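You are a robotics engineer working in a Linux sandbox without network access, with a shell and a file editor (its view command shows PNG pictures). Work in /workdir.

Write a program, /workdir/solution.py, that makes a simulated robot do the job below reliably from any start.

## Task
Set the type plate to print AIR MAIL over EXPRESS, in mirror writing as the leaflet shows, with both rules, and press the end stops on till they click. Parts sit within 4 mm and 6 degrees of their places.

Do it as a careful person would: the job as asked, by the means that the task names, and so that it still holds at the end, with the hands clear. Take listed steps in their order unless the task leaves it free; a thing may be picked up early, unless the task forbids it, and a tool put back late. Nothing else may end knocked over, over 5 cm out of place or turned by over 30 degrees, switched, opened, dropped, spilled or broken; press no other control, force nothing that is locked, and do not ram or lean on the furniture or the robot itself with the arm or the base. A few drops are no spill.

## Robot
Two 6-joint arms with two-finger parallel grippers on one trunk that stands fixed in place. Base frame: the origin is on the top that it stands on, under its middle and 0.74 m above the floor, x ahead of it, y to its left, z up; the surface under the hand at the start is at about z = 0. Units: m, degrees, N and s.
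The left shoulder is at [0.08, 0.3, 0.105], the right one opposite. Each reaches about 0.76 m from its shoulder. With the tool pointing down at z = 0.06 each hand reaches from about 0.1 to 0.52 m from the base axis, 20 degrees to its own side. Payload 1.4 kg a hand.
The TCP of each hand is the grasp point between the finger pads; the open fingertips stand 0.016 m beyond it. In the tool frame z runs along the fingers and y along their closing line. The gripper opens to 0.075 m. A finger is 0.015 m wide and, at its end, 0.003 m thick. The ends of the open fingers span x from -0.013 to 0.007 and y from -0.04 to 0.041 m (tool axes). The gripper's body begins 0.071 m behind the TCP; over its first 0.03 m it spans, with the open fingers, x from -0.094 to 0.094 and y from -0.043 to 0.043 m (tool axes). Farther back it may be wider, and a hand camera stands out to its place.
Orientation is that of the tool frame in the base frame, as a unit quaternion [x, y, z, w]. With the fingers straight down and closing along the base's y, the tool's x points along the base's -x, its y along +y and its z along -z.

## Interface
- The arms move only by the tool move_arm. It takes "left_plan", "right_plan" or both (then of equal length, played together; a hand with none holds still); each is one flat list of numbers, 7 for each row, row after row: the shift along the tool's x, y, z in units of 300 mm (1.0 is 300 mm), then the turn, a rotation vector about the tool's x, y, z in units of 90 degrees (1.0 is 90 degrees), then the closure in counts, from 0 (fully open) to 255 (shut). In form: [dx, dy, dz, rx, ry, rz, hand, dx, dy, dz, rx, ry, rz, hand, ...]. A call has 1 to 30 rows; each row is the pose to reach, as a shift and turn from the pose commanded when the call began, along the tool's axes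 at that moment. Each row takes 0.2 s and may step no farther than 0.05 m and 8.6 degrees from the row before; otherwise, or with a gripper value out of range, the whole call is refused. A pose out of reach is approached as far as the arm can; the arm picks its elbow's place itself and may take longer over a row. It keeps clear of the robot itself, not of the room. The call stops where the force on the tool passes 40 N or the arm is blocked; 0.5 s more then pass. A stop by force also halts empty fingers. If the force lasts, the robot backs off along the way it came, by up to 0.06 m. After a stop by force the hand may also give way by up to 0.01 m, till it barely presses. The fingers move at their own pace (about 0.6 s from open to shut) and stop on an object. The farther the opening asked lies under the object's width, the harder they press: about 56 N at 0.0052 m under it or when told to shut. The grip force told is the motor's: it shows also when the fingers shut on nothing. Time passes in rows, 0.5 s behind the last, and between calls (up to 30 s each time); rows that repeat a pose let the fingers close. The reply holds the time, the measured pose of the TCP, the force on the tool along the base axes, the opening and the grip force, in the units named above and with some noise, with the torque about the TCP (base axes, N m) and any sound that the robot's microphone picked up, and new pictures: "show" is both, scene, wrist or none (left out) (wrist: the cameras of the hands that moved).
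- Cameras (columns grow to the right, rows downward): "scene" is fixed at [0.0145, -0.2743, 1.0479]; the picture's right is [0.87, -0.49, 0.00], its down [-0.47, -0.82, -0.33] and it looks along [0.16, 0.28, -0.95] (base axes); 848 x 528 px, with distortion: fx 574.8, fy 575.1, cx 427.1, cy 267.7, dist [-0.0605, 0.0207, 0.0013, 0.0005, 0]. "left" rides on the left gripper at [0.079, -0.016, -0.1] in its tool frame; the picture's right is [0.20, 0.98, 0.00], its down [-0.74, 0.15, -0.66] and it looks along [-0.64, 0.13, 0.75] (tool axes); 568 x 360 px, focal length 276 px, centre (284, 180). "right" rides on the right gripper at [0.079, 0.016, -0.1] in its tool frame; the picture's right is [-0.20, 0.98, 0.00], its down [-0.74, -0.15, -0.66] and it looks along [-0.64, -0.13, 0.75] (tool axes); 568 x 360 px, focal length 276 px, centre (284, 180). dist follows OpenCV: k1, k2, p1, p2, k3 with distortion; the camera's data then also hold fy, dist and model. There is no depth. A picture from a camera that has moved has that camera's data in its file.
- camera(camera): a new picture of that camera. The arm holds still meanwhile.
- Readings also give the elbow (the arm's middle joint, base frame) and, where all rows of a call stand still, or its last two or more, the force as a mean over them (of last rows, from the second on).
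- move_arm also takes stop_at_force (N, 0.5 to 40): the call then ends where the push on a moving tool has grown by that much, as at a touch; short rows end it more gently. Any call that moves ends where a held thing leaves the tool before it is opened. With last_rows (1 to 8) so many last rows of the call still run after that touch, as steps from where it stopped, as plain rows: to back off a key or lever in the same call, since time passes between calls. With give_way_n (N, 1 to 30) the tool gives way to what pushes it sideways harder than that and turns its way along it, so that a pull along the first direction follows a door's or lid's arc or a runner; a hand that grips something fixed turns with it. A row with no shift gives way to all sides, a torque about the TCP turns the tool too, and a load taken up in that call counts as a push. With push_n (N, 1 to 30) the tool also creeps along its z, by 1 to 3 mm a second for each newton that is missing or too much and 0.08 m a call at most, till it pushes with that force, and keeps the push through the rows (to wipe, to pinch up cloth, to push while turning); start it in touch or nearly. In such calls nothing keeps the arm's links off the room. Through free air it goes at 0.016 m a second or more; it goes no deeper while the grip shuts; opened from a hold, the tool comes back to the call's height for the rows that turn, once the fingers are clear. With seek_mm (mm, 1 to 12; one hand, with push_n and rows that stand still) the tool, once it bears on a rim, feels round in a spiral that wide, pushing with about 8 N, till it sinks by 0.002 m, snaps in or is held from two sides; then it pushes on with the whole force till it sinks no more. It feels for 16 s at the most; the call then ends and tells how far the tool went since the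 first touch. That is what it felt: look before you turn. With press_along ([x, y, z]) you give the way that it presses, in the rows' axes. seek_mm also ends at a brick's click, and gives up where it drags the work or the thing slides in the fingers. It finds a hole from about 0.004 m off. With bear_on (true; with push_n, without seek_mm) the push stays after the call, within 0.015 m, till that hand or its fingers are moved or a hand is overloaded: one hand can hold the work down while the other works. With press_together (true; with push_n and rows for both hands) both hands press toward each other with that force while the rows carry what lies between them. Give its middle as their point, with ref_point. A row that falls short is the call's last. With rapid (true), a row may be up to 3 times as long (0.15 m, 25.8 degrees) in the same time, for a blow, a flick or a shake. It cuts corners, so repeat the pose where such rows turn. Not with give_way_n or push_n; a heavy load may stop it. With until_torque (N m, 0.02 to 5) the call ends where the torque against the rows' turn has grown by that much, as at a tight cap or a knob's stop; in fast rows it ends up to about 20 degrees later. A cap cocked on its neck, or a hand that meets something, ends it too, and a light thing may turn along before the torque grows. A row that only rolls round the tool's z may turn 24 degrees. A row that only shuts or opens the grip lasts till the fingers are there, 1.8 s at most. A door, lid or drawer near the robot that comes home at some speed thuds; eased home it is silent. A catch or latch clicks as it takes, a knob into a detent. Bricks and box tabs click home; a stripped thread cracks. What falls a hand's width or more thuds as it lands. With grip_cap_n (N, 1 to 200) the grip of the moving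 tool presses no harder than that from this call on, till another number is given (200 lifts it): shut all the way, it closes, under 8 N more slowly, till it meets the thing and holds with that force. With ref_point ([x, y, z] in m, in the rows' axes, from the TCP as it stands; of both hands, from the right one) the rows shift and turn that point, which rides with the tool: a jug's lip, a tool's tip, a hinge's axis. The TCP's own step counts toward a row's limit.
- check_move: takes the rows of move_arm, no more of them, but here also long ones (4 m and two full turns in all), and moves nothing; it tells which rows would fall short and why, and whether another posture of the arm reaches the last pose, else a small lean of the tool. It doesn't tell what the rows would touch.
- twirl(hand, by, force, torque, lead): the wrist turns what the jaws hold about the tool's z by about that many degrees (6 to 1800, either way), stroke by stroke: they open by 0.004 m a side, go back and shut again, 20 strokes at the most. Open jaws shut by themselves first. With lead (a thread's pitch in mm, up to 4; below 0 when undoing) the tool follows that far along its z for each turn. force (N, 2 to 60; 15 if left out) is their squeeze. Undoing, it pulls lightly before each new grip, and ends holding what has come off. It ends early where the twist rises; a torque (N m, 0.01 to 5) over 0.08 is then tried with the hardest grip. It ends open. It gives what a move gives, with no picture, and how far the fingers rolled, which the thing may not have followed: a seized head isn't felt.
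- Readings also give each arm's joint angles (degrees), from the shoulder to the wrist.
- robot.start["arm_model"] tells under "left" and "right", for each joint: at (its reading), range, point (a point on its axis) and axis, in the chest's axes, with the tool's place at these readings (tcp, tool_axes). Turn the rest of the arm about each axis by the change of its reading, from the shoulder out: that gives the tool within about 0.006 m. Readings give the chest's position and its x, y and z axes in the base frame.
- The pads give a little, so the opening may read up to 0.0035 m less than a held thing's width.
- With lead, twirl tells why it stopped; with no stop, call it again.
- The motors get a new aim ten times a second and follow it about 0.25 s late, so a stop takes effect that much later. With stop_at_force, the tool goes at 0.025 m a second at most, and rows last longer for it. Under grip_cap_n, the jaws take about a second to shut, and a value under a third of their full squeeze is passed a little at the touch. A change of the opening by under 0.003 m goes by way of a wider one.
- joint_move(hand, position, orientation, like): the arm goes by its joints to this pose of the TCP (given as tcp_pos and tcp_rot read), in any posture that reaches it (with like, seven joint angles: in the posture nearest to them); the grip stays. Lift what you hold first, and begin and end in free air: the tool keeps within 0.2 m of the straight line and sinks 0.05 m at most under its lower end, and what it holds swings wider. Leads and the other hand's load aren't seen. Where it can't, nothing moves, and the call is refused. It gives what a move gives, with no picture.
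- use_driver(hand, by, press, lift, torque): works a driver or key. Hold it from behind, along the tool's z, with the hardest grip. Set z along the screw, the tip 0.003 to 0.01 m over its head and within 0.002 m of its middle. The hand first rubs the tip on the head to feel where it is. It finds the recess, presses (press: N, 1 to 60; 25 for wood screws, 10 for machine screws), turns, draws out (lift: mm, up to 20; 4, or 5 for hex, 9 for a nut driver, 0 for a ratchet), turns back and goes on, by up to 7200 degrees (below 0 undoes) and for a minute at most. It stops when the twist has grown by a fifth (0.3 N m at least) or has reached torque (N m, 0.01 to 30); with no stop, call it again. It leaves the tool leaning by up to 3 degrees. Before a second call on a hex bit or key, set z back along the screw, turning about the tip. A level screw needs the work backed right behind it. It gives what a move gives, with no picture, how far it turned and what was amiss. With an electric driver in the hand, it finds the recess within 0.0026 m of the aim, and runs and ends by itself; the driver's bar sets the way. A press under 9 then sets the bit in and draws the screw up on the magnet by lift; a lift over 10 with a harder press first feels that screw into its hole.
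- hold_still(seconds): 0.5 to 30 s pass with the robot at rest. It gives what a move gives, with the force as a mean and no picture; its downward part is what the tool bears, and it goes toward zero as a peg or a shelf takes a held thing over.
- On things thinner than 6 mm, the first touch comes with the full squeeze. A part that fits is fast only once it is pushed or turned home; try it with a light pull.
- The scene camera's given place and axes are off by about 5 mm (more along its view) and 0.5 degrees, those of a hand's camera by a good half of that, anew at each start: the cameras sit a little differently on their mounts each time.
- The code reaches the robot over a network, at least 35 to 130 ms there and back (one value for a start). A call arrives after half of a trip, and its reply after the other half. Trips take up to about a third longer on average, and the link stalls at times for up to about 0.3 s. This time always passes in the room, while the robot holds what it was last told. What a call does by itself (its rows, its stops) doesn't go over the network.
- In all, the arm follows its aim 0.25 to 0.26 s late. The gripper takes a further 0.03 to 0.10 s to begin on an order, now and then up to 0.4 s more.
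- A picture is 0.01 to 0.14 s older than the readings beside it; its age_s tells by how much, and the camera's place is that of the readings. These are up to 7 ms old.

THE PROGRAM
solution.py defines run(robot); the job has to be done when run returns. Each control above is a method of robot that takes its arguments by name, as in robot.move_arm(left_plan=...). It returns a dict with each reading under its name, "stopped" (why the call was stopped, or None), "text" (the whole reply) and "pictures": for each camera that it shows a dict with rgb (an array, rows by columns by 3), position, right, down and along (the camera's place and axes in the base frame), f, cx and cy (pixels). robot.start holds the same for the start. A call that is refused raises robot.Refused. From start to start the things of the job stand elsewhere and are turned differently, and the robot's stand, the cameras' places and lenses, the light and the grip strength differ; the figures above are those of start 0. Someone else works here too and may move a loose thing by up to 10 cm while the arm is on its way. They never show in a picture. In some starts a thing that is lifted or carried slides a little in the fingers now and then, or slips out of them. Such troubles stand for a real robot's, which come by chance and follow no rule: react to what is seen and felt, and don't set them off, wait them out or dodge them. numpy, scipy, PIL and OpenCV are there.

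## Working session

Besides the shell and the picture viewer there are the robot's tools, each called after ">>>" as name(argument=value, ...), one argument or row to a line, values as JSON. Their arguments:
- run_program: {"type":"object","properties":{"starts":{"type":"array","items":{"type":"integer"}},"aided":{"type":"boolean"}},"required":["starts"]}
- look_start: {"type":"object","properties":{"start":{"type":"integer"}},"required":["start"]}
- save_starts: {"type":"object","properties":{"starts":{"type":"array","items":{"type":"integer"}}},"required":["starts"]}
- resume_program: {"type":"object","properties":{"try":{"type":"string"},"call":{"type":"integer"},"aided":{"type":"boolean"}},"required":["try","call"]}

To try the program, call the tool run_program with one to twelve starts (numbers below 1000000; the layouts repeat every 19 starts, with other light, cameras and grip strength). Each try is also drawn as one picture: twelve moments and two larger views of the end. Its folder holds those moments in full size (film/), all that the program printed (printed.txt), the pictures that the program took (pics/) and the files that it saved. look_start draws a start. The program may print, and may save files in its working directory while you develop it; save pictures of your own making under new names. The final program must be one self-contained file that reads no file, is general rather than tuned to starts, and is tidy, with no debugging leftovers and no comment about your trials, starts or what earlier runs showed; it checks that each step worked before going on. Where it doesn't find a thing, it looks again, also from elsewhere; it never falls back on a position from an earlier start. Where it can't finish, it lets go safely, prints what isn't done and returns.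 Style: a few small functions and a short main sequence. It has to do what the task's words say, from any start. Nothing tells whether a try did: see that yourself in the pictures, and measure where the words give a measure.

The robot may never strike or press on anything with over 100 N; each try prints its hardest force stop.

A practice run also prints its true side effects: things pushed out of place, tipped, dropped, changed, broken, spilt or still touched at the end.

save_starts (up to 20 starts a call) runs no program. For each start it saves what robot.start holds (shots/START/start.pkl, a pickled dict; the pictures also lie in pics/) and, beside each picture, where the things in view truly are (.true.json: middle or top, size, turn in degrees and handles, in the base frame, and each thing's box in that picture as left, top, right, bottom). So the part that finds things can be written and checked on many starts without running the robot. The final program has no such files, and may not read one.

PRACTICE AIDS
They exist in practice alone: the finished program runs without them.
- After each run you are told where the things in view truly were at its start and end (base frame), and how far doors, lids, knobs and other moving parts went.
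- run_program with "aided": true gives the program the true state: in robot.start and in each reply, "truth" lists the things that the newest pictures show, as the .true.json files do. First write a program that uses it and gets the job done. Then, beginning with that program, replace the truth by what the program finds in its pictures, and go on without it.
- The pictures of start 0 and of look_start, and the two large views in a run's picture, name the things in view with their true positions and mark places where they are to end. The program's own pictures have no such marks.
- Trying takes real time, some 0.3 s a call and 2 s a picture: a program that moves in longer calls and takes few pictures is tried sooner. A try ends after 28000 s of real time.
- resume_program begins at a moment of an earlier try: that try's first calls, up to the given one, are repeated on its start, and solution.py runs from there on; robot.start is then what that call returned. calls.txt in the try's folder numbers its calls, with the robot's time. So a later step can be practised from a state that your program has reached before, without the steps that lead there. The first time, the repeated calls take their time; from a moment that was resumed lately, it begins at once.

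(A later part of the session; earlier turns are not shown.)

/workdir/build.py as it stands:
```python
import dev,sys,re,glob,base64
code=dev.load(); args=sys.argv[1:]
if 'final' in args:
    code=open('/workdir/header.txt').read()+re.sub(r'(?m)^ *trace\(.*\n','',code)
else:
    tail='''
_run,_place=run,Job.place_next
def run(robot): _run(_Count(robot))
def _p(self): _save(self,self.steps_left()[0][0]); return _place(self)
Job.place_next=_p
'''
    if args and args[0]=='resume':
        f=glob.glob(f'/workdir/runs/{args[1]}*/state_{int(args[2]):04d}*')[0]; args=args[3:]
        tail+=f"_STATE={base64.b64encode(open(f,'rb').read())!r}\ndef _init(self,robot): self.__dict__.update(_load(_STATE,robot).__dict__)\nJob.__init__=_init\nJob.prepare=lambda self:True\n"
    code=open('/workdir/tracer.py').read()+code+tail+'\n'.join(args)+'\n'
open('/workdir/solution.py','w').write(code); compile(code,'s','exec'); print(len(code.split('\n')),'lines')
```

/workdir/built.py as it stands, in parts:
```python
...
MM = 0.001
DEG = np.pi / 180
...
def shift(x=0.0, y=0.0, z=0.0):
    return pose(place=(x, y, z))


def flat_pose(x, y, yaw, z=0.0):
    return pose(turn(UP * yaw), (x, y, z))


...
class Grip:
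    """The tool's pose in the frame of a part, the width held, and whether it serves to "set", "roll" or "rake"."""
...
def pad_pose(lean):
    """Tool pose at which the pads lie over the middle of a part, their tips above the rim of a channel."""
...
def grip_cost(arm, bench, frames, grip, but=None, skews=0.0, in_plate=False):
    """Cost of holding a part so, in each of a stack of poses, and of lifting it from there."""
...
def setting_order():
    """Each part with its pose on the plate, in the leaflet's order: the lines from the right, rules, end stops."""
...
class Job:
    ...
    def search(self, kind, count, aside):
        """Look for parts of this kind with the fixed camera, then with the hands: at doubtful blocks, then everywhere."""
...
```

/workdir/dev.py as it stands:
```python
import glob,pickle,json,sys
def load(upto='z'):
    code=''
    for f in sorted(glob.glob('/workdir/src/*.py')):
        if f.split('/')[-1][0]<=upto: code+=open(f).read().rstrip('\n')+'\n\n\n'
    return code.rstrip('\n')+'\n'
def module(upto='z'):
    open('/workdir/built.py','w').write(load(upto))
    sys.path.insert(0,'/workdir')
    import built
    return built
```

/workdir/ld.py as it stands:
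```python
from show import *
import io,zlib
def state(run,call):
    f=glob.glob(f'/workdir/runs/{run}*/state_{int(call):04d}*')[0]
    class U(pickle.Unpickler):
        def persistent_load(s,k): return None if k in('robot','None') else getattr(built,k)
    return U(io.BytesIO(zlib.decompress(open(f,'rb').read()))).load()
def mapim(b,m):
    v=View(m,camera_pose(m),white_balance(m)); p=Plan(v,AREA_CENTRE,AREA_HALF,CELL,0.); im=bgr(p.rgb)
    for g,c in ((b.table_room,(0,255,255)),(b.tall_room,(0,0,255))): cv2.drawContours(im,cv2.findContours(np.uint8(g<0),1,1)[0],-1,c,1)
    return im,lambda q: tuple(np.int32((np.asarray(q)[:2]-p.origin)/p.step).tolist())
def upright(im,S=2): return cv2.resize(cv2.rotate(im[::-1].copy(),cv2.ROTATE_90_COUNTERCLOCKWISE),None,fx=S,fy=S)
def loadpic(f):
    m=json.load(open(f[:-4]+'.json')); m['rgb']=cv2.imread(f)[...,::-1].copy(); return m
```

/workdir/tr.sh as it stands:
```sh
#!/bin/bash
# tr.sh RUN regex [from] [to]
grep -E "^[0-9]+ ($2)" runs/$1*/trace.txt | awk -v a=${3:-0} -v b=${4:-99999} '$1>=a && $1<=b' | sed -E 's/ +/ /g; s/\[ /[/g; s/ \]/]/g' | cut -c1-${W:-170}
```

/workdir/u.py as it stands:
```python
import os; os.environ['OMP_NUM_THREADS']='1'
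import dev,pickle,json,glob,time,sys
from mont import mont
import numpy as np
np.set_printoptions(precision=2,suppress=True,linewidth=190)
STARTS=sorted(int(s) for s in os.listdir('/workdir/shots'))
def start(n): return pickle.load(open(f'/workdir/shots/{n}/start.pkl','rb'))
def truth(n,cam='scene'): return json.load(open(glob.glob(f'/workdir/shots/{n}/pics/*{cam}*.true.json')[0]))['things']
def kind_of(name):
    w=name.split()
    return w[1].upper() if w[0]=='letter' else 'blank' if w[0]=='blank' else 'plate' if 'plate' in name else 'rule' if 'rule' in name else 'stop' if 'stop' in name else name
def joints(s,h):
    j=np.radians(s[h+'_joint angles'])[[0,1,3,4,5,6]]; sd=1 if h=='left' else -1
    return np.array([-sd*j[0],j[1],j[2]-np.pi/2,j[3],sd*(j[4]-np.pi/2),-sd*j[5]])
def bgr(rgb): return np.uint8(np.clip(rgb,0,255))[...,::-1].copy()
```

View /workdir/v/m.png

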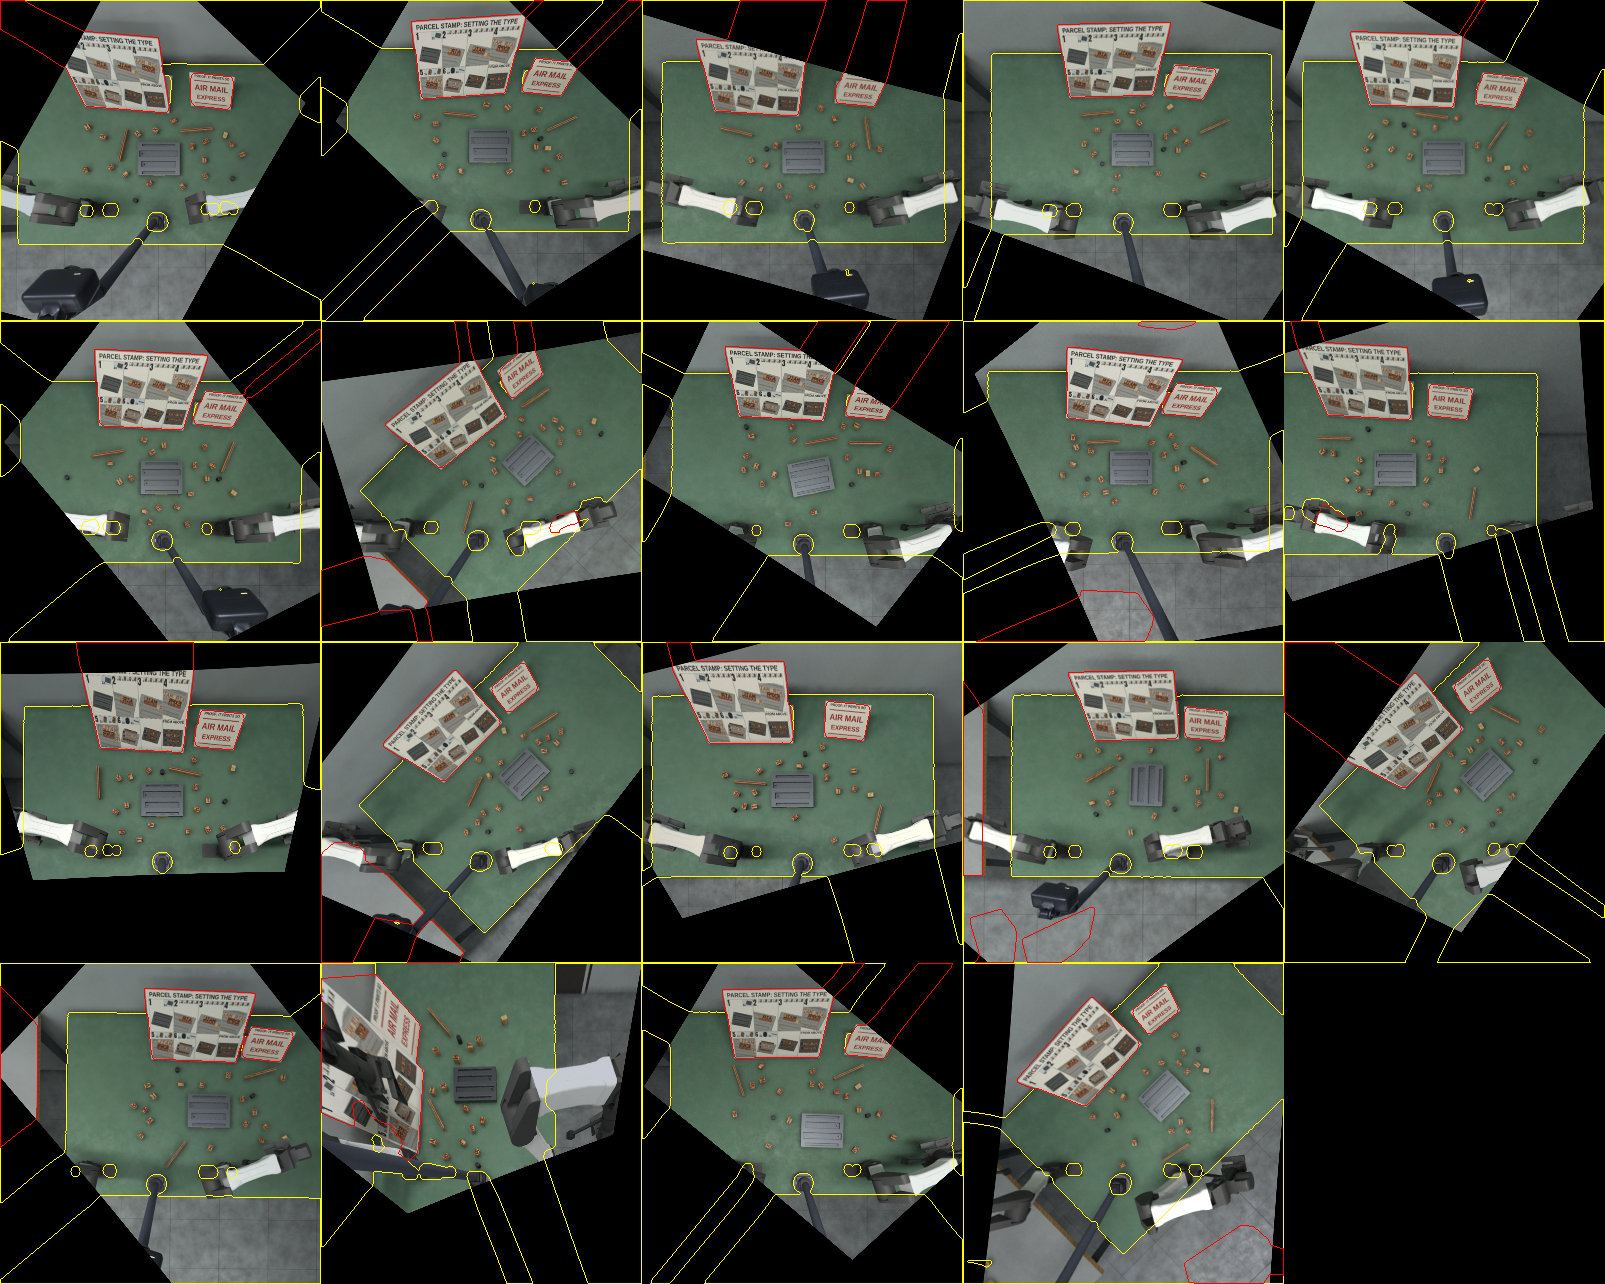

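```bash
cd /workdir && python3 build.py resume 055 535
```

```text
2073 lines
```

>>> resume_program(
  try="runs/055_start16",
  call=634,
)

```text
start 16: the program ran to its end; ended at 2178 s after 485 calls; force stops 0; side effects: none; picture: runs/057_start16/film.png
truly, at the start (base frame, m): type plate middle [0.49, 0.032, 0.011], turned 91.0 degrees; letter a type block middle [0.206, 0.236, 0.012], turned -17.0 degrees; letter i type block middle [0.455, 0.239, 0.012], turned 77.0 degrees; letter r type block middle [0.153, 0.02, 0.012], turned 70.0 degrees; blank type block middle [0.811, -0.113, 0.01], turned 24.0 degrees; letter m type block middle [0.31, -0.005, 0.012], turned 78.0 degrees; letter a type block middle [0.078, 0.15, 0.012], turned 82.0 degrees; letter i type block middle [0.255, -0.174, 0.012], turned 149.0 degrees; letter l type block middle [0.201, 0.09, 0.012], turned 147.0 degrees; letter e type block middle [0.368, 0.077, 0.012], turned 161.0 degrees; letter x type block middle [0.476, 0.184, 0.012], turned -173.0 degrees; letter p type block middle [0.655, 0.223, 0.012], turned -165.0 degrees; letter r type block middle [0.132, 0.172, 0.012], turned -152.0 degrees; letter e type block middle [0.269, 0.043, 0.012], turned 105.0 degrees; letter s type block middle [0.705, 0.012, 0.012], turned -3.0 degrees; letter s type block middle [0.592, -0.215, 0.012], turned -141.0 degrees
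truly, at the end (base frame, m): type plate middle [0.49, 0.032, 0.011], turned 91.0 degrees; letter a type block middle [0.462, 0.114, 0.021], turned 91.0 degrees; letter i type block middle [0.465, -0.006, 0.021], turned -89.0 degrees; letter r type block middle [0.463, 0.074, 0.021], turned 91.0 degrees; blank type block middle [0.463, 0.054, 0.019], turned -89.0 degrees; letter m type block middle [0.464, 0.034, 0.021], turned 91.0 degrees; letter a type block middle [0.465, 0.014, 0.021], turned 91.0 degrees; letter i type block middle [0.463, 0.094, 0.021], turned 91.0 degrees; letter l type block middle [0.465, -0.027, 0.021], turned 91.0 degrees; letter e type block middle [0.516, 0.025, 0.021], turned 91.0 degrees; letter x type block middle [0.515, 0.085, 0.021], turned 91.0 degrees; letter p type block middle [0.515, 0.065, 0.021], turned 91.0 degrees; letter r type block middle [0.515, 0.045, 0.021], turned 91.0 degrees; letter e type block middle [0.515, 0.105, 0.021], turned 91.0 degrees; letter s type block middle [0.517, -0.016, 0.021], turned 92.0 degrees; letter s type block middle [0.517, 0.005, 0.021], turned -89.0 degrees
Setback: the part is not the one expected.
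Setback: the part is not where it was.
Setback: the part is not where it was.
Setback: the part is not where it was.
Setback: the part is not where it was.
Setback: the part is not where it was.
Setback: the part is not where it was.
Setback: the part is not where it was.
Setback: the part is not the one expected.
Setback: the part is not the one expected.
Setback: the part is not the one expected.
Setback: the plate is not where it was.
Setback: the part is not where it was.
Setback: the plate is not where it was.
Setback: the plate is not where it was.
Setback: the plate is not where it was.
Setback: the plate is not where it was.
Setback: the plate is not where it was.
Setback: the plate is not where it was.
Setback: the plate is not where it was.
Setback: the part is out of reach.
Setback: the part is out of reach.
Setback: the part is out of reach.
Setback: the part is out of reach.
Setback: the part is out of reach.
Setback: the part is out of reach.
Setback: the part is out of reach.
Setback: the part is out of reach.
Setback: the part is out of reach.
Setback: the part is out of reach.
Setback: the part is out of reach.
Setback: the part is out of reach.
Setback: the part is out of reach.
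Setback: the part is out of reach.
Setback: the part is out of reach.
Not set: rule, stop, stop
```

```bash
cd /workdir; W=150 ./tr.sh 057 "move|setback|plan|seek|part|grip |plate" 27 420 | awk '$2!="plate" || $5<16 || $6<0.55 || $7<0.35' | head -120
```

```text
31 move rule cost 2.98 left (0.780,0.250,9) lean 45 w 10 mid 68 skew 0 None spot (0.480,0.180,0)
32 part L t=1235.2 rule(0.778,0.249,10) 97 0.99 [6.4 0.9 0.1 0.4 0.5 -0.]
33 part L t=1237.3 rule(0.786,0.251,10) 85 0.96 [0.5 0.4 -1. -0. 0.3 0.]
34 part L t=1238.8 rule(0.786,0.251,10) 57 0.85 [1. -0.1 1. 0.2 -0.3 -0.2]
36 grip L t=1240.3 -1.20
39 move stop cost 3.96 left (0.700,0.104,150) lean 50 w 21 mid 0 skew 0 None spot (0.345,0.135,150)
40 setback the part is not the one expected
42 move stop cost 5.96 left (0.700,0.104,150) lean 50 w 21 mid 0 skew 0 None spot (0.345,0.135,150)
43 part L t=1276.2 stop(0.700,0.104,150) 0 0.00 [0. 0. 0. 0. 0. 0.]
44 setback the part is not where it was
46 move stop cost 7.96 left (0.700,0.104,150) lean 50 w 21 mid 0 skew 0 None spot (0.345,0.135,150)
47 part L t=1293.6 stop(0.700,0.104,150) 0 0.00 [-1.9 2.6 0.7 0.2 -0.1 0.]
48 setback the part is not where it was
50 move rule cost 4.39 left (0.347,0.001,-90) lean 35 w 10 mid 68 skew 0 rake spot (0.671,0.034,55)
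51 part L t=1312.3 rule(0.347,0.001,-90) 94 1.00 [1.7 1.6 -2.2 -0. 1.1 0.3]
52 part L t=1314.2 rule(0.348,-0.001,-90) 75 1.00 [0.4 -0.4 -1.7 0. 0.7 0.1]
53 part L t=1315.7 rule(0.347,-0.000,-90) 70 0.95 [0.4 0.8 -1.8 -0.3 1. 0.4]
55 grip L t=1317.3 -1.20
57 plan L t=1318.9 3.44 (0.667,0.044,45) [-24.2 57.1 0.] (0.680,0.150,23)
59 seek L t=1329.5 stop(0.700,0.104,0) 15 1.00 [18. 4.3 0. 0. 0. -0.]
60 setback the part is not where it was
64 move rule cost 5.00 left (0.345,-0.000,-90) lean 35 w 10 mid 68 skew 0 rake spot (0.667,0.044,45)
65 part L t=1362.2 rule(0.345,-0.000,-90) 91 0.98 [1.1 2.2 -2.4 0.3 1.3 0.4]
66 part L t=1364.1 rule(0.347,-0.001,-90) 76 1.00 [-0.3 -0.3 -1.2 0. 0.8 0.2]
67 part L t=1365.6 rule(0.346,-0.001,-90) 77 0.97 [0.7 0.6 -2. -0.4 1.1 0.4]
69 grip L t=1367.1 -1.20
71 plan L t=1368.7 4.51 (0.678,0.039,55) [-82.7 127.5 0.] (0.624,0.221,33)
73 seek L t=1377.9 stop(0.700,0.104,0) 15 1.00 [18.4 2.4 0. 0. 0. 0.]
74 setback the part is not where it was
78 move rule cost 6.03 right (0.344,-0.000,90) lean 35 w 10 mid 68 skew 0 rake spot (0.649,0.145,-25)
79 part R t=1411.5 rule(0.344,-0.000,90) 90 0.95 [0.7 -2. -0.3 0.2 0.7 0.2]
80 part R t=1413.5 rule(0.347,0.001,90) 86 0.93 [0.5 -0.4 0.1 0.3 -0.1 0.]
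81 part R t=1414.9 rule(0.347,0.002,90) 94 0.95 [-0.3 0.1 -0.1 0.5 -0. 0.]
83 grip R t=1416.4 -1.20
85 plan R t=1418.1 5.06 (0.642,0.135,-15) [42.9 -197.4 0.] (0.740,-0.082,12)
87 seek R t=1426.7 stop(0.700,0.104,0) 15 1.00 [17.3 5.5 0. -0. -0. 0.]
88 setback the part is not where it was
92 move rule cost 6.06 left (0.480,0.179,-0) lean 35 w 10 mid 68 skew 0 rake spot (0.678,0.039,55)
93 part L t=1460.0 rule(0.480,0.179,-0) 91 0.99 [-0.6 0.8 -1.2 0.2 0. 0.2]
94 part L t=1462.0 rule(0.479,0.180,-0) 77 0.99 [0.7 -1.8 -0.9 0.1 -0.2 -0.3]
95 part L t=1463.5 rule(0.477,0.178,-0) 80 0.95 [1.8 0.8 -1. -0.1 0.1 -0.]
97 grip L t=1465.0 -1.20
99 plan L t=1466.6 5.10 (0.671,0.045,50) [-34. 80.1 0.] (0.671,0.173,23)
101 seek L t=1474.0 stop(0.700,0.104,0) 11 1.00 [18.6 4.1 0. 0. 0. -0.]
102 setback the part is not where it was
106 move stop cost 9.73 left (0.700,0.104,-30) lean 50 w 21 mid 0 skew 0 None spot (0.435,-0.135,0)
107 part L t=1503.8 stop(0.700,0.104,-30) 0 0.00 [-0.9 0.4 -2. -0.2 -0.1 0.]
108 setback the part is not where it was
110 move rule cost 6.61 right (0.344,0.045,90) lean 35 w 10 mid 68 skew 0 rake spot (0.642,0.135,-15)
111 part R t=1525.0 rule(0.344,0.045,90) 85 0.94 [0.4 1.5 -0.8 0.1 0.7 0.]
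112 part R t=1527.1 rule(0.343,0.046,90) 84 0.94 [-0.1 -0.2 -0.2 0.5 0.1 -0.]
113 part R t=1528.6 rule(0.343,0.046,90) 83 0.92 [0.2 -0.2 -0.7 1. 0.3 -0.]
115 grip R t=1530.1 -1.20
117 plan R t=1531.7 6.23 (0.703,0.038,79) [-159.7 123.6 0.] (0.550,0.220,-38)
119 seek R t=1537.8 stop(0.700,0.104,0) 29 1.00 [18.1 1.7 -0. 0. 0. 0.]
120 part R t=1537.8 stop(0.718,0.106,0) 29 1.00 [0.7 0.3 -0.6 0.2 -0.1 -0.]
121 plan R t=1537.8 4.11 (0.667,0.147,-25) [5.8 -201.9 0.] (0.724,-0.084,2)
123 seek R t=1552.3 stop(0.718,0.106,0) 30 1.00 [-1.3 3.5 -0. 0. -0. 0.]
124 part R t=1552.3 stop(0.717,0.109,0) 30 1.00 [0.9 0.5 -1. 0.1 -0.2 -0.]
141 move stop cost 2.03 right (0.694,-0.082,30) lean 45 w 21 mid 0 skew 0 None spot (0.435,-0.135,0)
142 setback the part is not the one expected
144 move stop cost 3.99 right (0.694,-0.082,30) lean 45 w 21 mid 0 skew 0 None spot (0.435,-0.135,0)
145 setback the part is not the one expected
147 move stop cost 6.14 right (0.694,-0.082,30) lean 45 w 21 mid 0 skew 0 None spot (0.435,-0.135,0)
148 setback the part is not the one expected
150 move stop cost 7.24 right (0.694,-0.082,30) lean 54 w 21 mid 0 skew 0 None spot (0.435,-0.135,0)
151 part R t=1684.1 stop(0.694,-0.082,30) 30 1.00 [12.2 -7.6 0.5 -0. 0.2 0.]
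152 part R t=1686.4 stop(0.709,-0.082,30) 28 0.93 [-0.5 -1. -0.3 -0.2 -1. 0.]
153 part R t=1687.9 stop(0.707,-0.084,30) 18 0.60 [1.8 0.1 -0.7 -0.4 -0. 0.]
155 grip R t=1689.4 -0.70
158 move rule cost 0.01 left (0.347,0.046,90) lean 15 w 10 mid 30 skew 0 set spot None
159 part L t=1712.9 rule(0.344,0.045,91) 70 0.93 [-0.9 -0.4 -0. -0.3 -0.2 -1.2]
160 part L t=1714.8 rule(0.345,0.044,90) 83 0.95 [0.2 0.1 -0. 0.1 -0.1 0.1]
161 part L t=1716.3 rule(0.345,0.044,90) 88 0.96 [0.3 -0.3 -0.5 0.1 -0.3 0.1]
163 grip L t=1717.8 -1.20
176 move rule cost 1.19 left (0.437,0.179,-180) lean 45 w 10 mid 30 skew 0 set spot None
177 part L t=1737.6 rule(0.437,0.179,-180) 95 0.99 [-0.7 1.1 -0.3 -0.1 -0.2 0.1]
178 part L t=1739.5 rule(0.438,0.178,-180) 92 0.95 [-0.9 -2.2 -1.4 0.2 -0.5 0.3]
179 part L t=1741.0 rule(0.438,0.180,-180) 56 0.89 [0.3 0.4 0. 0.1 -0. -0.]
181 grip L t=1742.5 -1.20
189 plate L t=1750.9 9 0.69 0.67 [-4.1 -0.3 -0.9 0.1 0.4 -0.3]
190 setback the plate is not where it was
194 move rule cost 0.95 right (0.345,0.044,90) lean 45 w 10 mid 30 skew 0 set spot None
201 part R t=1789.6 rule(0.345,0.044,90) 24 0.25 [0.5 5. -1.7 1.5 1.1 0.3]
202 setback the part is not where it was
204 move rule cost 2.73 left (0.332,0.043,89) lean 45 w 10 mid 30 skew 0 set spot None
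211 part L t=1817.2 rule(0.332,0.043,89) 94 0.99 [2.2 -1.7 -1.9 0.2 -0.6 1.1]
212 part L t=1819.1 rule(0.334,0.045,90) 91 0.96 [-1.9 0.5 -2.3 0.9 -1.1 0.1]
213 part L t=1820.6 rule(0.334,0.043,90) 56 0.89 [1.5 0.1 0.6 -0. -0.3 0.2]
215 grip L t=1822.1 -1.20
220 plate L t=1828.0 15 0.83 0.78 [-2.1 -0.3 1. 0.1 -0.1 -0.4]
221 setback the plate is not where it was
225 move rule cost 5.06 left (0.344,0.046,90) lean 45 w 10 mid 30 skew 0 set spot None
232 part L t=1865.8 rule(0.344,0.046,90) 95 1.00 [0.7 -0.5 -0.8 0. -0.4 0.2]
233 part L t=1867.7 rule(0.344,0.046,90) 91 0.95 [-0.3 -0.2 -1.3 0.7 -0.7 0.2]
234 part L t=1869.2 rule(0.344,0.046,90) 65 0.90 [2.2 0.1 0.9 -0.2 -0.2 0.2]
236 grip L t=1870.7 -1.20
241 plate L t=1876.6 14 0.70 0.50 [0.7 -0.4 1.1 0. 0.2 -0.4]
242 setback the plate is not where it was
246 move rule cost 7.20 left (0.345,0.046,90) lean 45 w 10 mid 30 skew 0 set spot None
253 part L t=1914.0 rule(0.345,0.046,90) 95 1.00 [1.7 -1.2 -0.3 -0.1 -0.5 0.2]
254 part L t=1916.0 rule(0.346,0.047,90) 91 0.96 [-0.8 1.1 -1.2 0.6 -0.9 0.]
255 part L t=1917.5 rule(0.345,0.045,90) 61 0.94 [1.9 0.2 0.6 0. -0.3 0.2]
257 grip L t=1919.0 -1.20
262 plate L t=1924.9 13 0.72 0.56 [-0.1 -0.5 0.8 -0.1 0.2 -0.3]
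263 setback the plate is not where it was
267 move rule cost 9.25 left (0.344,0.045,90) lean 45 w 10 mid 30 skew 0 set spot None
274 part L t=1962.7 rule(0.344,0.045,90) 95 1.00 [2.2 -1.7 0.2 -0.2 -0.2 0.3]
275 part L t=1964.6 rule(0.346,0.046,90) 90 0.96 [-0.6 1. -0.8 0.4 -0.5 -0.1]
276 part L t=1966.1 rule(0.345,0.045,90) 62 0.91 [1.5 0.2 0.4 -0. -0.2 0.2]
278 grip L t=1967.6 -1.20
283 plate L t=1973.6 12 0.71 0.50 [-0.1 -0.5 1.2 0. 0.1 -0.1]
284 setback the plate is not where it was
288 move rule cost 11.40 left (0.344,0.045,90) lean 45 w 10 mid 30 skew 0 set spot None
295 part L t=2010.8 rule(0.344,0.045,90) 96 1.00 [1. -1.1 -0.3 -0. -0.3 0.1]
296 part L t=2012.7 rule(0.345,0.046,90) 92 0.97 [-1. 0.7 -1.1 0.6 -0.7 0.]
297 part L t=2014.2 rule(0.344,0.045,90) 61 0.88 [1.9 0. 0.8 -0.2 -0.2 0.2]
299 grip L t=2015.7 -1.20
304 plate L t=2021.7 12 0.71 0.50 [-0.3 -0.7 1.2 0.1 0.2 -0.2]
305 setback the plate is not where it was
```

```bash
cd /workdir && W=150 ./tr.sh 057 "" 163 222 | grep -v survey; python3 show.py 057 2 1.5 None 166 170 183 187 189 220
```

```text
163 grip L t=1717.8 -1.20
164 held L t=1719.4 [28, 28, 28, 28, 27, 27, 14] 0.97 [-0.2 -0.1 0.2 -0.3 -0. 0.1]
165 held L t=1721.1 [27, 27, 27, 27, 27, 26, 20] 0.93 [-0.2 -0.1 0.3 -0.3 0. 0.1]
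166 plate L t=1721.1 141 0.98 0.96 [1.3 -0.2 0. -0. 0.1 0.1]
167 held L t=1722.6 [29, 29, 29, 29, 29, 28, 19] 1.00 [-0.2 -0.1 0.3 -0.2 -0. 0.1]
168 plate L t=1722.6 112 0.97 0.96 [0. -0.3 0.1 -0.1 0.1 0.1]
169 aim L t=1722.6 [-0.5 0.5 0.2 0.2 -0.1 -0.2]
170 held L t=1724.2 [28] 0.97 [-0.1 0.2 0.2 -0.1 -0.2 0.]
171 plate L t=1724.2 88 0.94 0.88 [0.1 -0.1 0. -0. 0. 0.1]
172 aim L t=1724.2 [-0.4 0.4 -0.2 0.1 -0.1 -0.1]
173 held L t=1726.9 [24] 0.83 [-0.1 0.2 0.2 -0. -0.2 -0.1]
174 plate L t=1726.9 46 0.82 0.58 [-0.9 0.1 -0.3 -0.3 0.1 -0.2]
175 sunk L t=1726.9 [0.6 0.2 0.4 0.2 -0. 0.1] [3.3, -1.8, 4.6]
176 move rule cost 1.19 left (0.437,0.179,-180) lean 45 w 10 mid 30 skew 0 set spot None
177 part L t=1737.6 rule(0.437,0.179,-180) 95 0.99 [-0.7 1.1 -0.3 -0.1 -0.2 0.1]
178 part L t=1739.5 rule(0.438,0.178,-180) 92 0.95 [-0.9 -2.2 -1.4 0.2 -0.5 0.3]
179 part L t=1741.0 rule(0.438,0.180,-180) 56 0.89 [0.3 0.4 0. 0.1 -0. -0.]
180 grasp L t=1741.0 [-0.3 0. -0.4 -0. -0.1 0.]
181 grip L t=1742.5 -1.20
182 held L t=1744.1 [26, 26, 26, 25, 26, 0, 25] 0.96 [0.1 -0.1 -0.6 -0. -0.1 -0.1]
183 held L t=1747.9 [25, 25, 25, 25, 25, 0, 25] 0.96 [-0. -0.2 -0.5 -0. 0.1 0.]
184 plate L t=1747.9 20 1.00 1.00 [2.1 0.5 0.3 0.1 0.3 -0.2]
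185 held L t=1749.4 [26, 24, 25, 26, 26, 0, 25] 1.00 [-0. -0.2 -0.5 -0.1 -0. 0.]
186 plate L t=1749.4 22 0.92 0.85 [-1.7 -0.9 0.5 0. -0. 0.2]
187 aim L t=1749.4 [1.3 -0.6 -2.1 -0.3 -0.1 -0.]
188 held L t=1750.9 [25] 0.96 [-0. -0.2 -0.4 -0. 0.1 0.1]
189 plate L t=1750.9 9 0.69 0.67 [-4.1 -0.3 -0.9 0.1 0.4 -0.3]
190 setback the plate is not where it was
192 held L t=1755.8 [24, 24, 24, 24, 24, 0, 24] 0.92 [-0. -0.2 -0.3 -0.1 0.1 0.1]
194 move rule cost 0.95 right (0.345,0.044,90) lean 45 w 10 mid 30 skew 0 set spot None
195 way round R t=1777.5 [(119, 0.96)]
196 plate R t=1777.5 119 0.96 0.95 [0.1 -13.4 -0.5 0. -0. -0.1]
197 way round R t=1780.9 [(116, 0.94)]
198 plate R t=1780.9 116 0.94 0.92 [-1.2 -1.2 0.2 -0.2 -0.1 -0.]
199 way round R t=1784.5 [(141, 0.94)]
200 plate R t=1784.5 141 0.94 0.94 [1.5 -0.8 1.9 -0.1 0.1 -0.]
201 part R t=1789.6 rule(0.345,0.044,90) 24 0.25 [0.5 5. -1.7 1.5 1.1 0.3]
202 setback the part is not where it was
204 move rule cost 2.73 left (0.332,0.043,89) lean 45 w 10 mid 30 skew 0 set spot None
205 way round L t=1804.8 [(175, 0.96)]
206 plate L t=1804.8 175 0.96 0.93 [-0.7 -12.4 -0.8 0.2 0.3 -0.3]
207 way round L t=1808.5 [(154, 0.95)]
208 plate L t=1808.5 154 0.95 0.93 [-0.5 -0.2 0.7 -0.1 -0.1 -0.]
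209 way round L t=1813.0 [(158, 0.92)]
210 plate L t=1813.0 158 0.92 0.85 [1.9 -1.2 0.2 -0.1 -0.1 0.1]
211 part L t=1817.2 rule(0.332,0.043,89) 94 0.99 [2.2 -1.7 -1.9 0.2 -0.6 1.1]
212 part L t=1819.1 rule(0.334,0.045,90) 91 0.96 [-1.9 0.5 -2.3 0.9 -1.1 0.1]
213 part L t=1820.6 rule(0.334,0.043,90) 56 0.89 [1.5 0.1 0.6 -0. -0.3 0.2]
214 grasp L t=1820.6 [-0.6 0. -0.9 -0. -0.1 0.]
215 grip L t=1822.1 -1.20
216 held L t=1823.8 [24, 24, 24, 24, 24, 24, 24] 0.96 [-0. -0.3 0.8 0.1 0.3 0.1]
217 held L t=1826.5 [24, 24, 24, 24, 24, 0, 24] 0.96 [-0.1 -0.3 0.9 0.1 0.3 0.1]
218 plate L t=1826.5 25 0.96 0.94 [1.9 -0.8 -0.1 0.3 0.3 0.]
219 held L t=1828.0 [24, 24, 24, 24, 24, 0, 24] 0.96 [-0.1 -0.3 0.8 0. 0.2 0.1]
220 plate L t=1828.0 15 0.83 0.78 [-2.1 -0.3 1. 0.1 -0.1 -0.4]
221 setback the plate is not where it was
```

View /workdir/v/m.png

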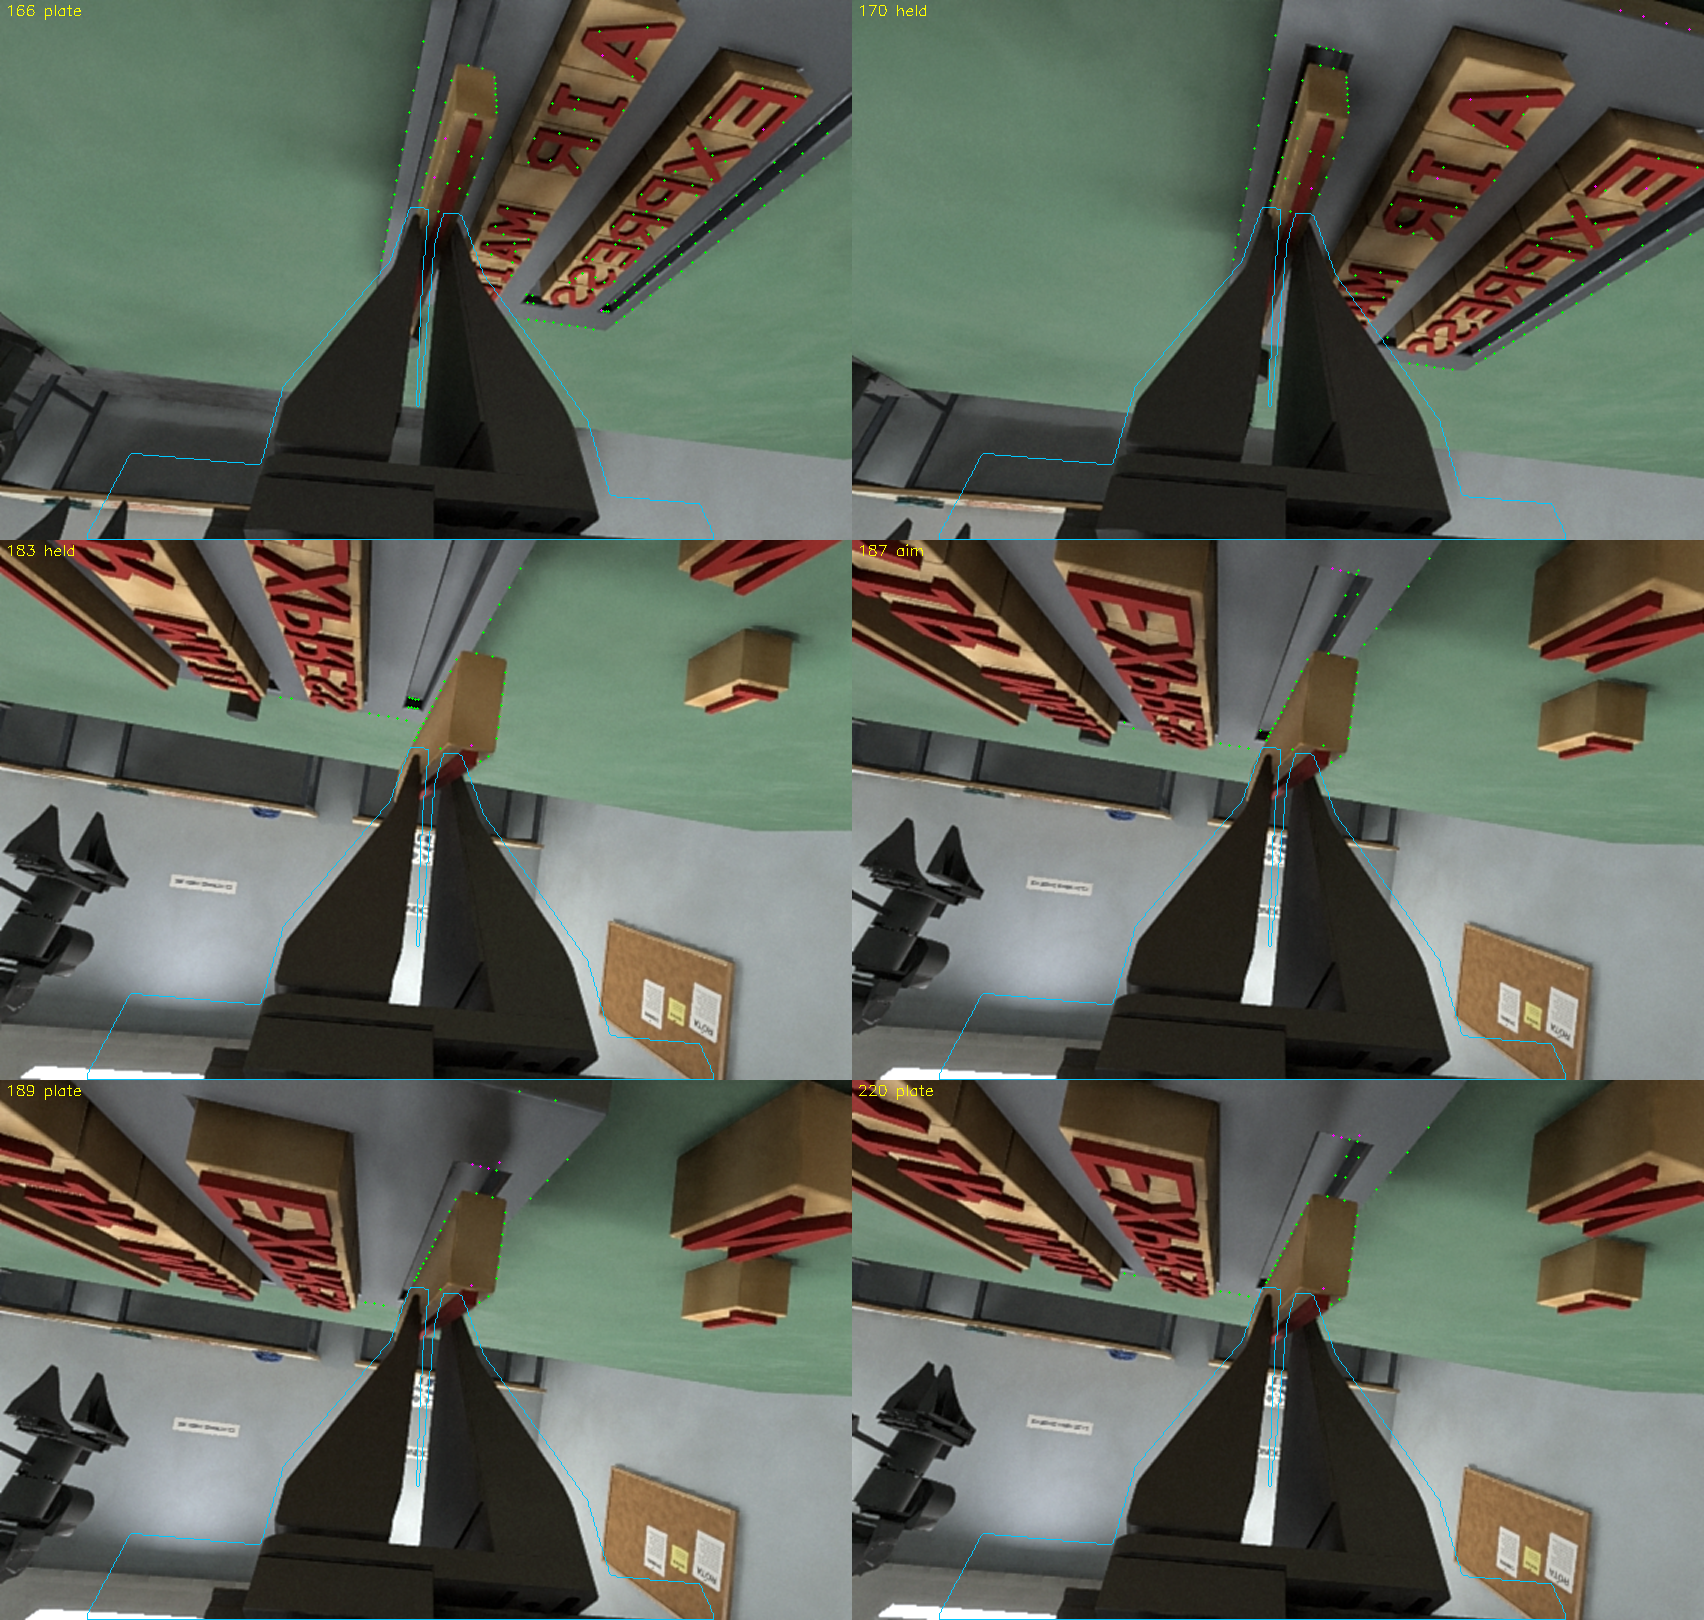

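```bash
cd /workdir && cat > t76.py <<'EOF'
from ld import *
import re
np.set_printoptions(precision=1,suppress=True,linewidth=200)
job=state('057',0); b=job.bench
slot=setting_order()[16][1]
for a in job.arms:
  for off in (-30,-45,-55,-68):
    row=[]
    for L in (15,25,30,35,40,45):
        c=min(grip_cost(a,b,b.plate@slot[None],Grip(flat_pose(0,0,q)@shift(off*MM)@pad_pose(L*DEG),.01),in_plate=True)[0] for q in (0,np.pi))
        row.append(c)
    print(a.name,off,np.array(row))
for k in (17,18):
  slot=setting_order()[k][1]
  for a in job.arms:
    row=[]
    for L in (0,15,25,35,45):
        row.append(min(grip_cost(a,b,b.plate@slot[None],Grip(flat_pose(0,0,q)@pad_pose(L*DEG),.021),in_plate=True)[0] for q in (0,np.pi)))
    print('stop',k,a.name,np.array(row))
for d in sorted(glob.glob('runs/04[0-2]*_start*'))+glob.glob('runs/045*')+glob.glob('runs/055*')+glob.glob('runs/035*'):
    S=sorted(glob.glob(d+'/state_*'))
    if len(S)<4: continue
    P=[state(d[5:],re.search(r'state_(\d+)',s)[1]).bench.plate for s in (S[0],S[len(S)//2],S[-1])]
    print(d[5:],P[0][:2,3]*1000,(P[1]-P[0])[:2,3]*1000,(P[2]-P[0])[:2,3]*1000)
EOF
python3 t76.py
```

```text
left -30 [1000.  1000.  1000.  1000.  1000.     0.5]
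left -45 [1000.  1000.  1000.  1000.  1000.     0.5]
left -55 [1000.  1000.  1000.  1000.  1000.     0.7]
left -68 [1000.  1000.  1000.  1000.  1000.     2.9]
right -30 [1000. 1000. 1000. 1000. 1000. 1000.]
right -45 [1000. 1000. 1000. 1000. 1000. 1000.]
right -55 [1000. 1000. 1000. 1000. 1000. 1000.]
right -68 [1000. 1000. 1000. 1000. 1000. 1000.]
stop 17 left [1000. 1000. 1000.    0.    3.]
stop 17 right [1000.     0.2    0.     0.     0. ]
stop 18 left [1000. 1000. 1000. 1000.    3.]
stop 18 right [1000. 1000. 1000.    0.    0.]
040_start102 [321.4 -41.2] [-0.1 -0.6] [-1.4  1. ]
040_start103 [365.8 -34.5] [-0.1 -0.5] [0.4 0.1]
040_start104 [361.2 247.6] [ 0.5 -0.7] [1.5 0.8]
040_start105 [310.1  -8.5] [-0.4 -1. ] [-0.  -1.2]
040_start108 [ 383.1 -116.7] [-1.1  0.4] [-0.1  0.4]
040_start114 [315.2  -4.3] [ 0.6 -0.2] [0.6 0.4]
040_start115 [368.3 -40.9] [-0.1 -0.9] [ 0.6 -0.4]
040_start116 [314.8  -2.7] [-0.1 -0.8] [0.4 0.5]
040_start117 [353.7 -43.3] [ 0.3 -0.4] [ 0.5 -0. ]
040_start118 [309.8   5.2] [-0.4 -0.5] [-0.8 -0.5]
041_start0 [304.3   5.1] [ 0. -0.] [-0.   0.1]
041_start9 [357.3 242.6] [ 0.1 -0.5] [-0.  -0.6]
042_start0 [304.3   5.1] [ 0.7 -0.7] [-0.2 -0.6]
042_start9 [357.4 242.6] [-0.1 -0.6] [0.6 0.6]
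045_start16 [492.1  28.8] [-0.1  0.3] [-0.1  0.8]
055_start16 [492.   29.6] [0.4 0. ] [-12.8  -0.6]
035_start11 [ 438.  -214.1] [-0.3 -0.6] [-0.6 -0.8]
035_start6 [ 403.9 -233.1] [ 0.1 -0.5] [ 0.7 -1.4]
035_start14 [ 436.2 -212.3] [ 0.2 -0.9] [-0.1 -1.3]
035_start18 [ 437.1 -205.8] [ 0.3 -1.1] [ 0.2 -0.9]
```

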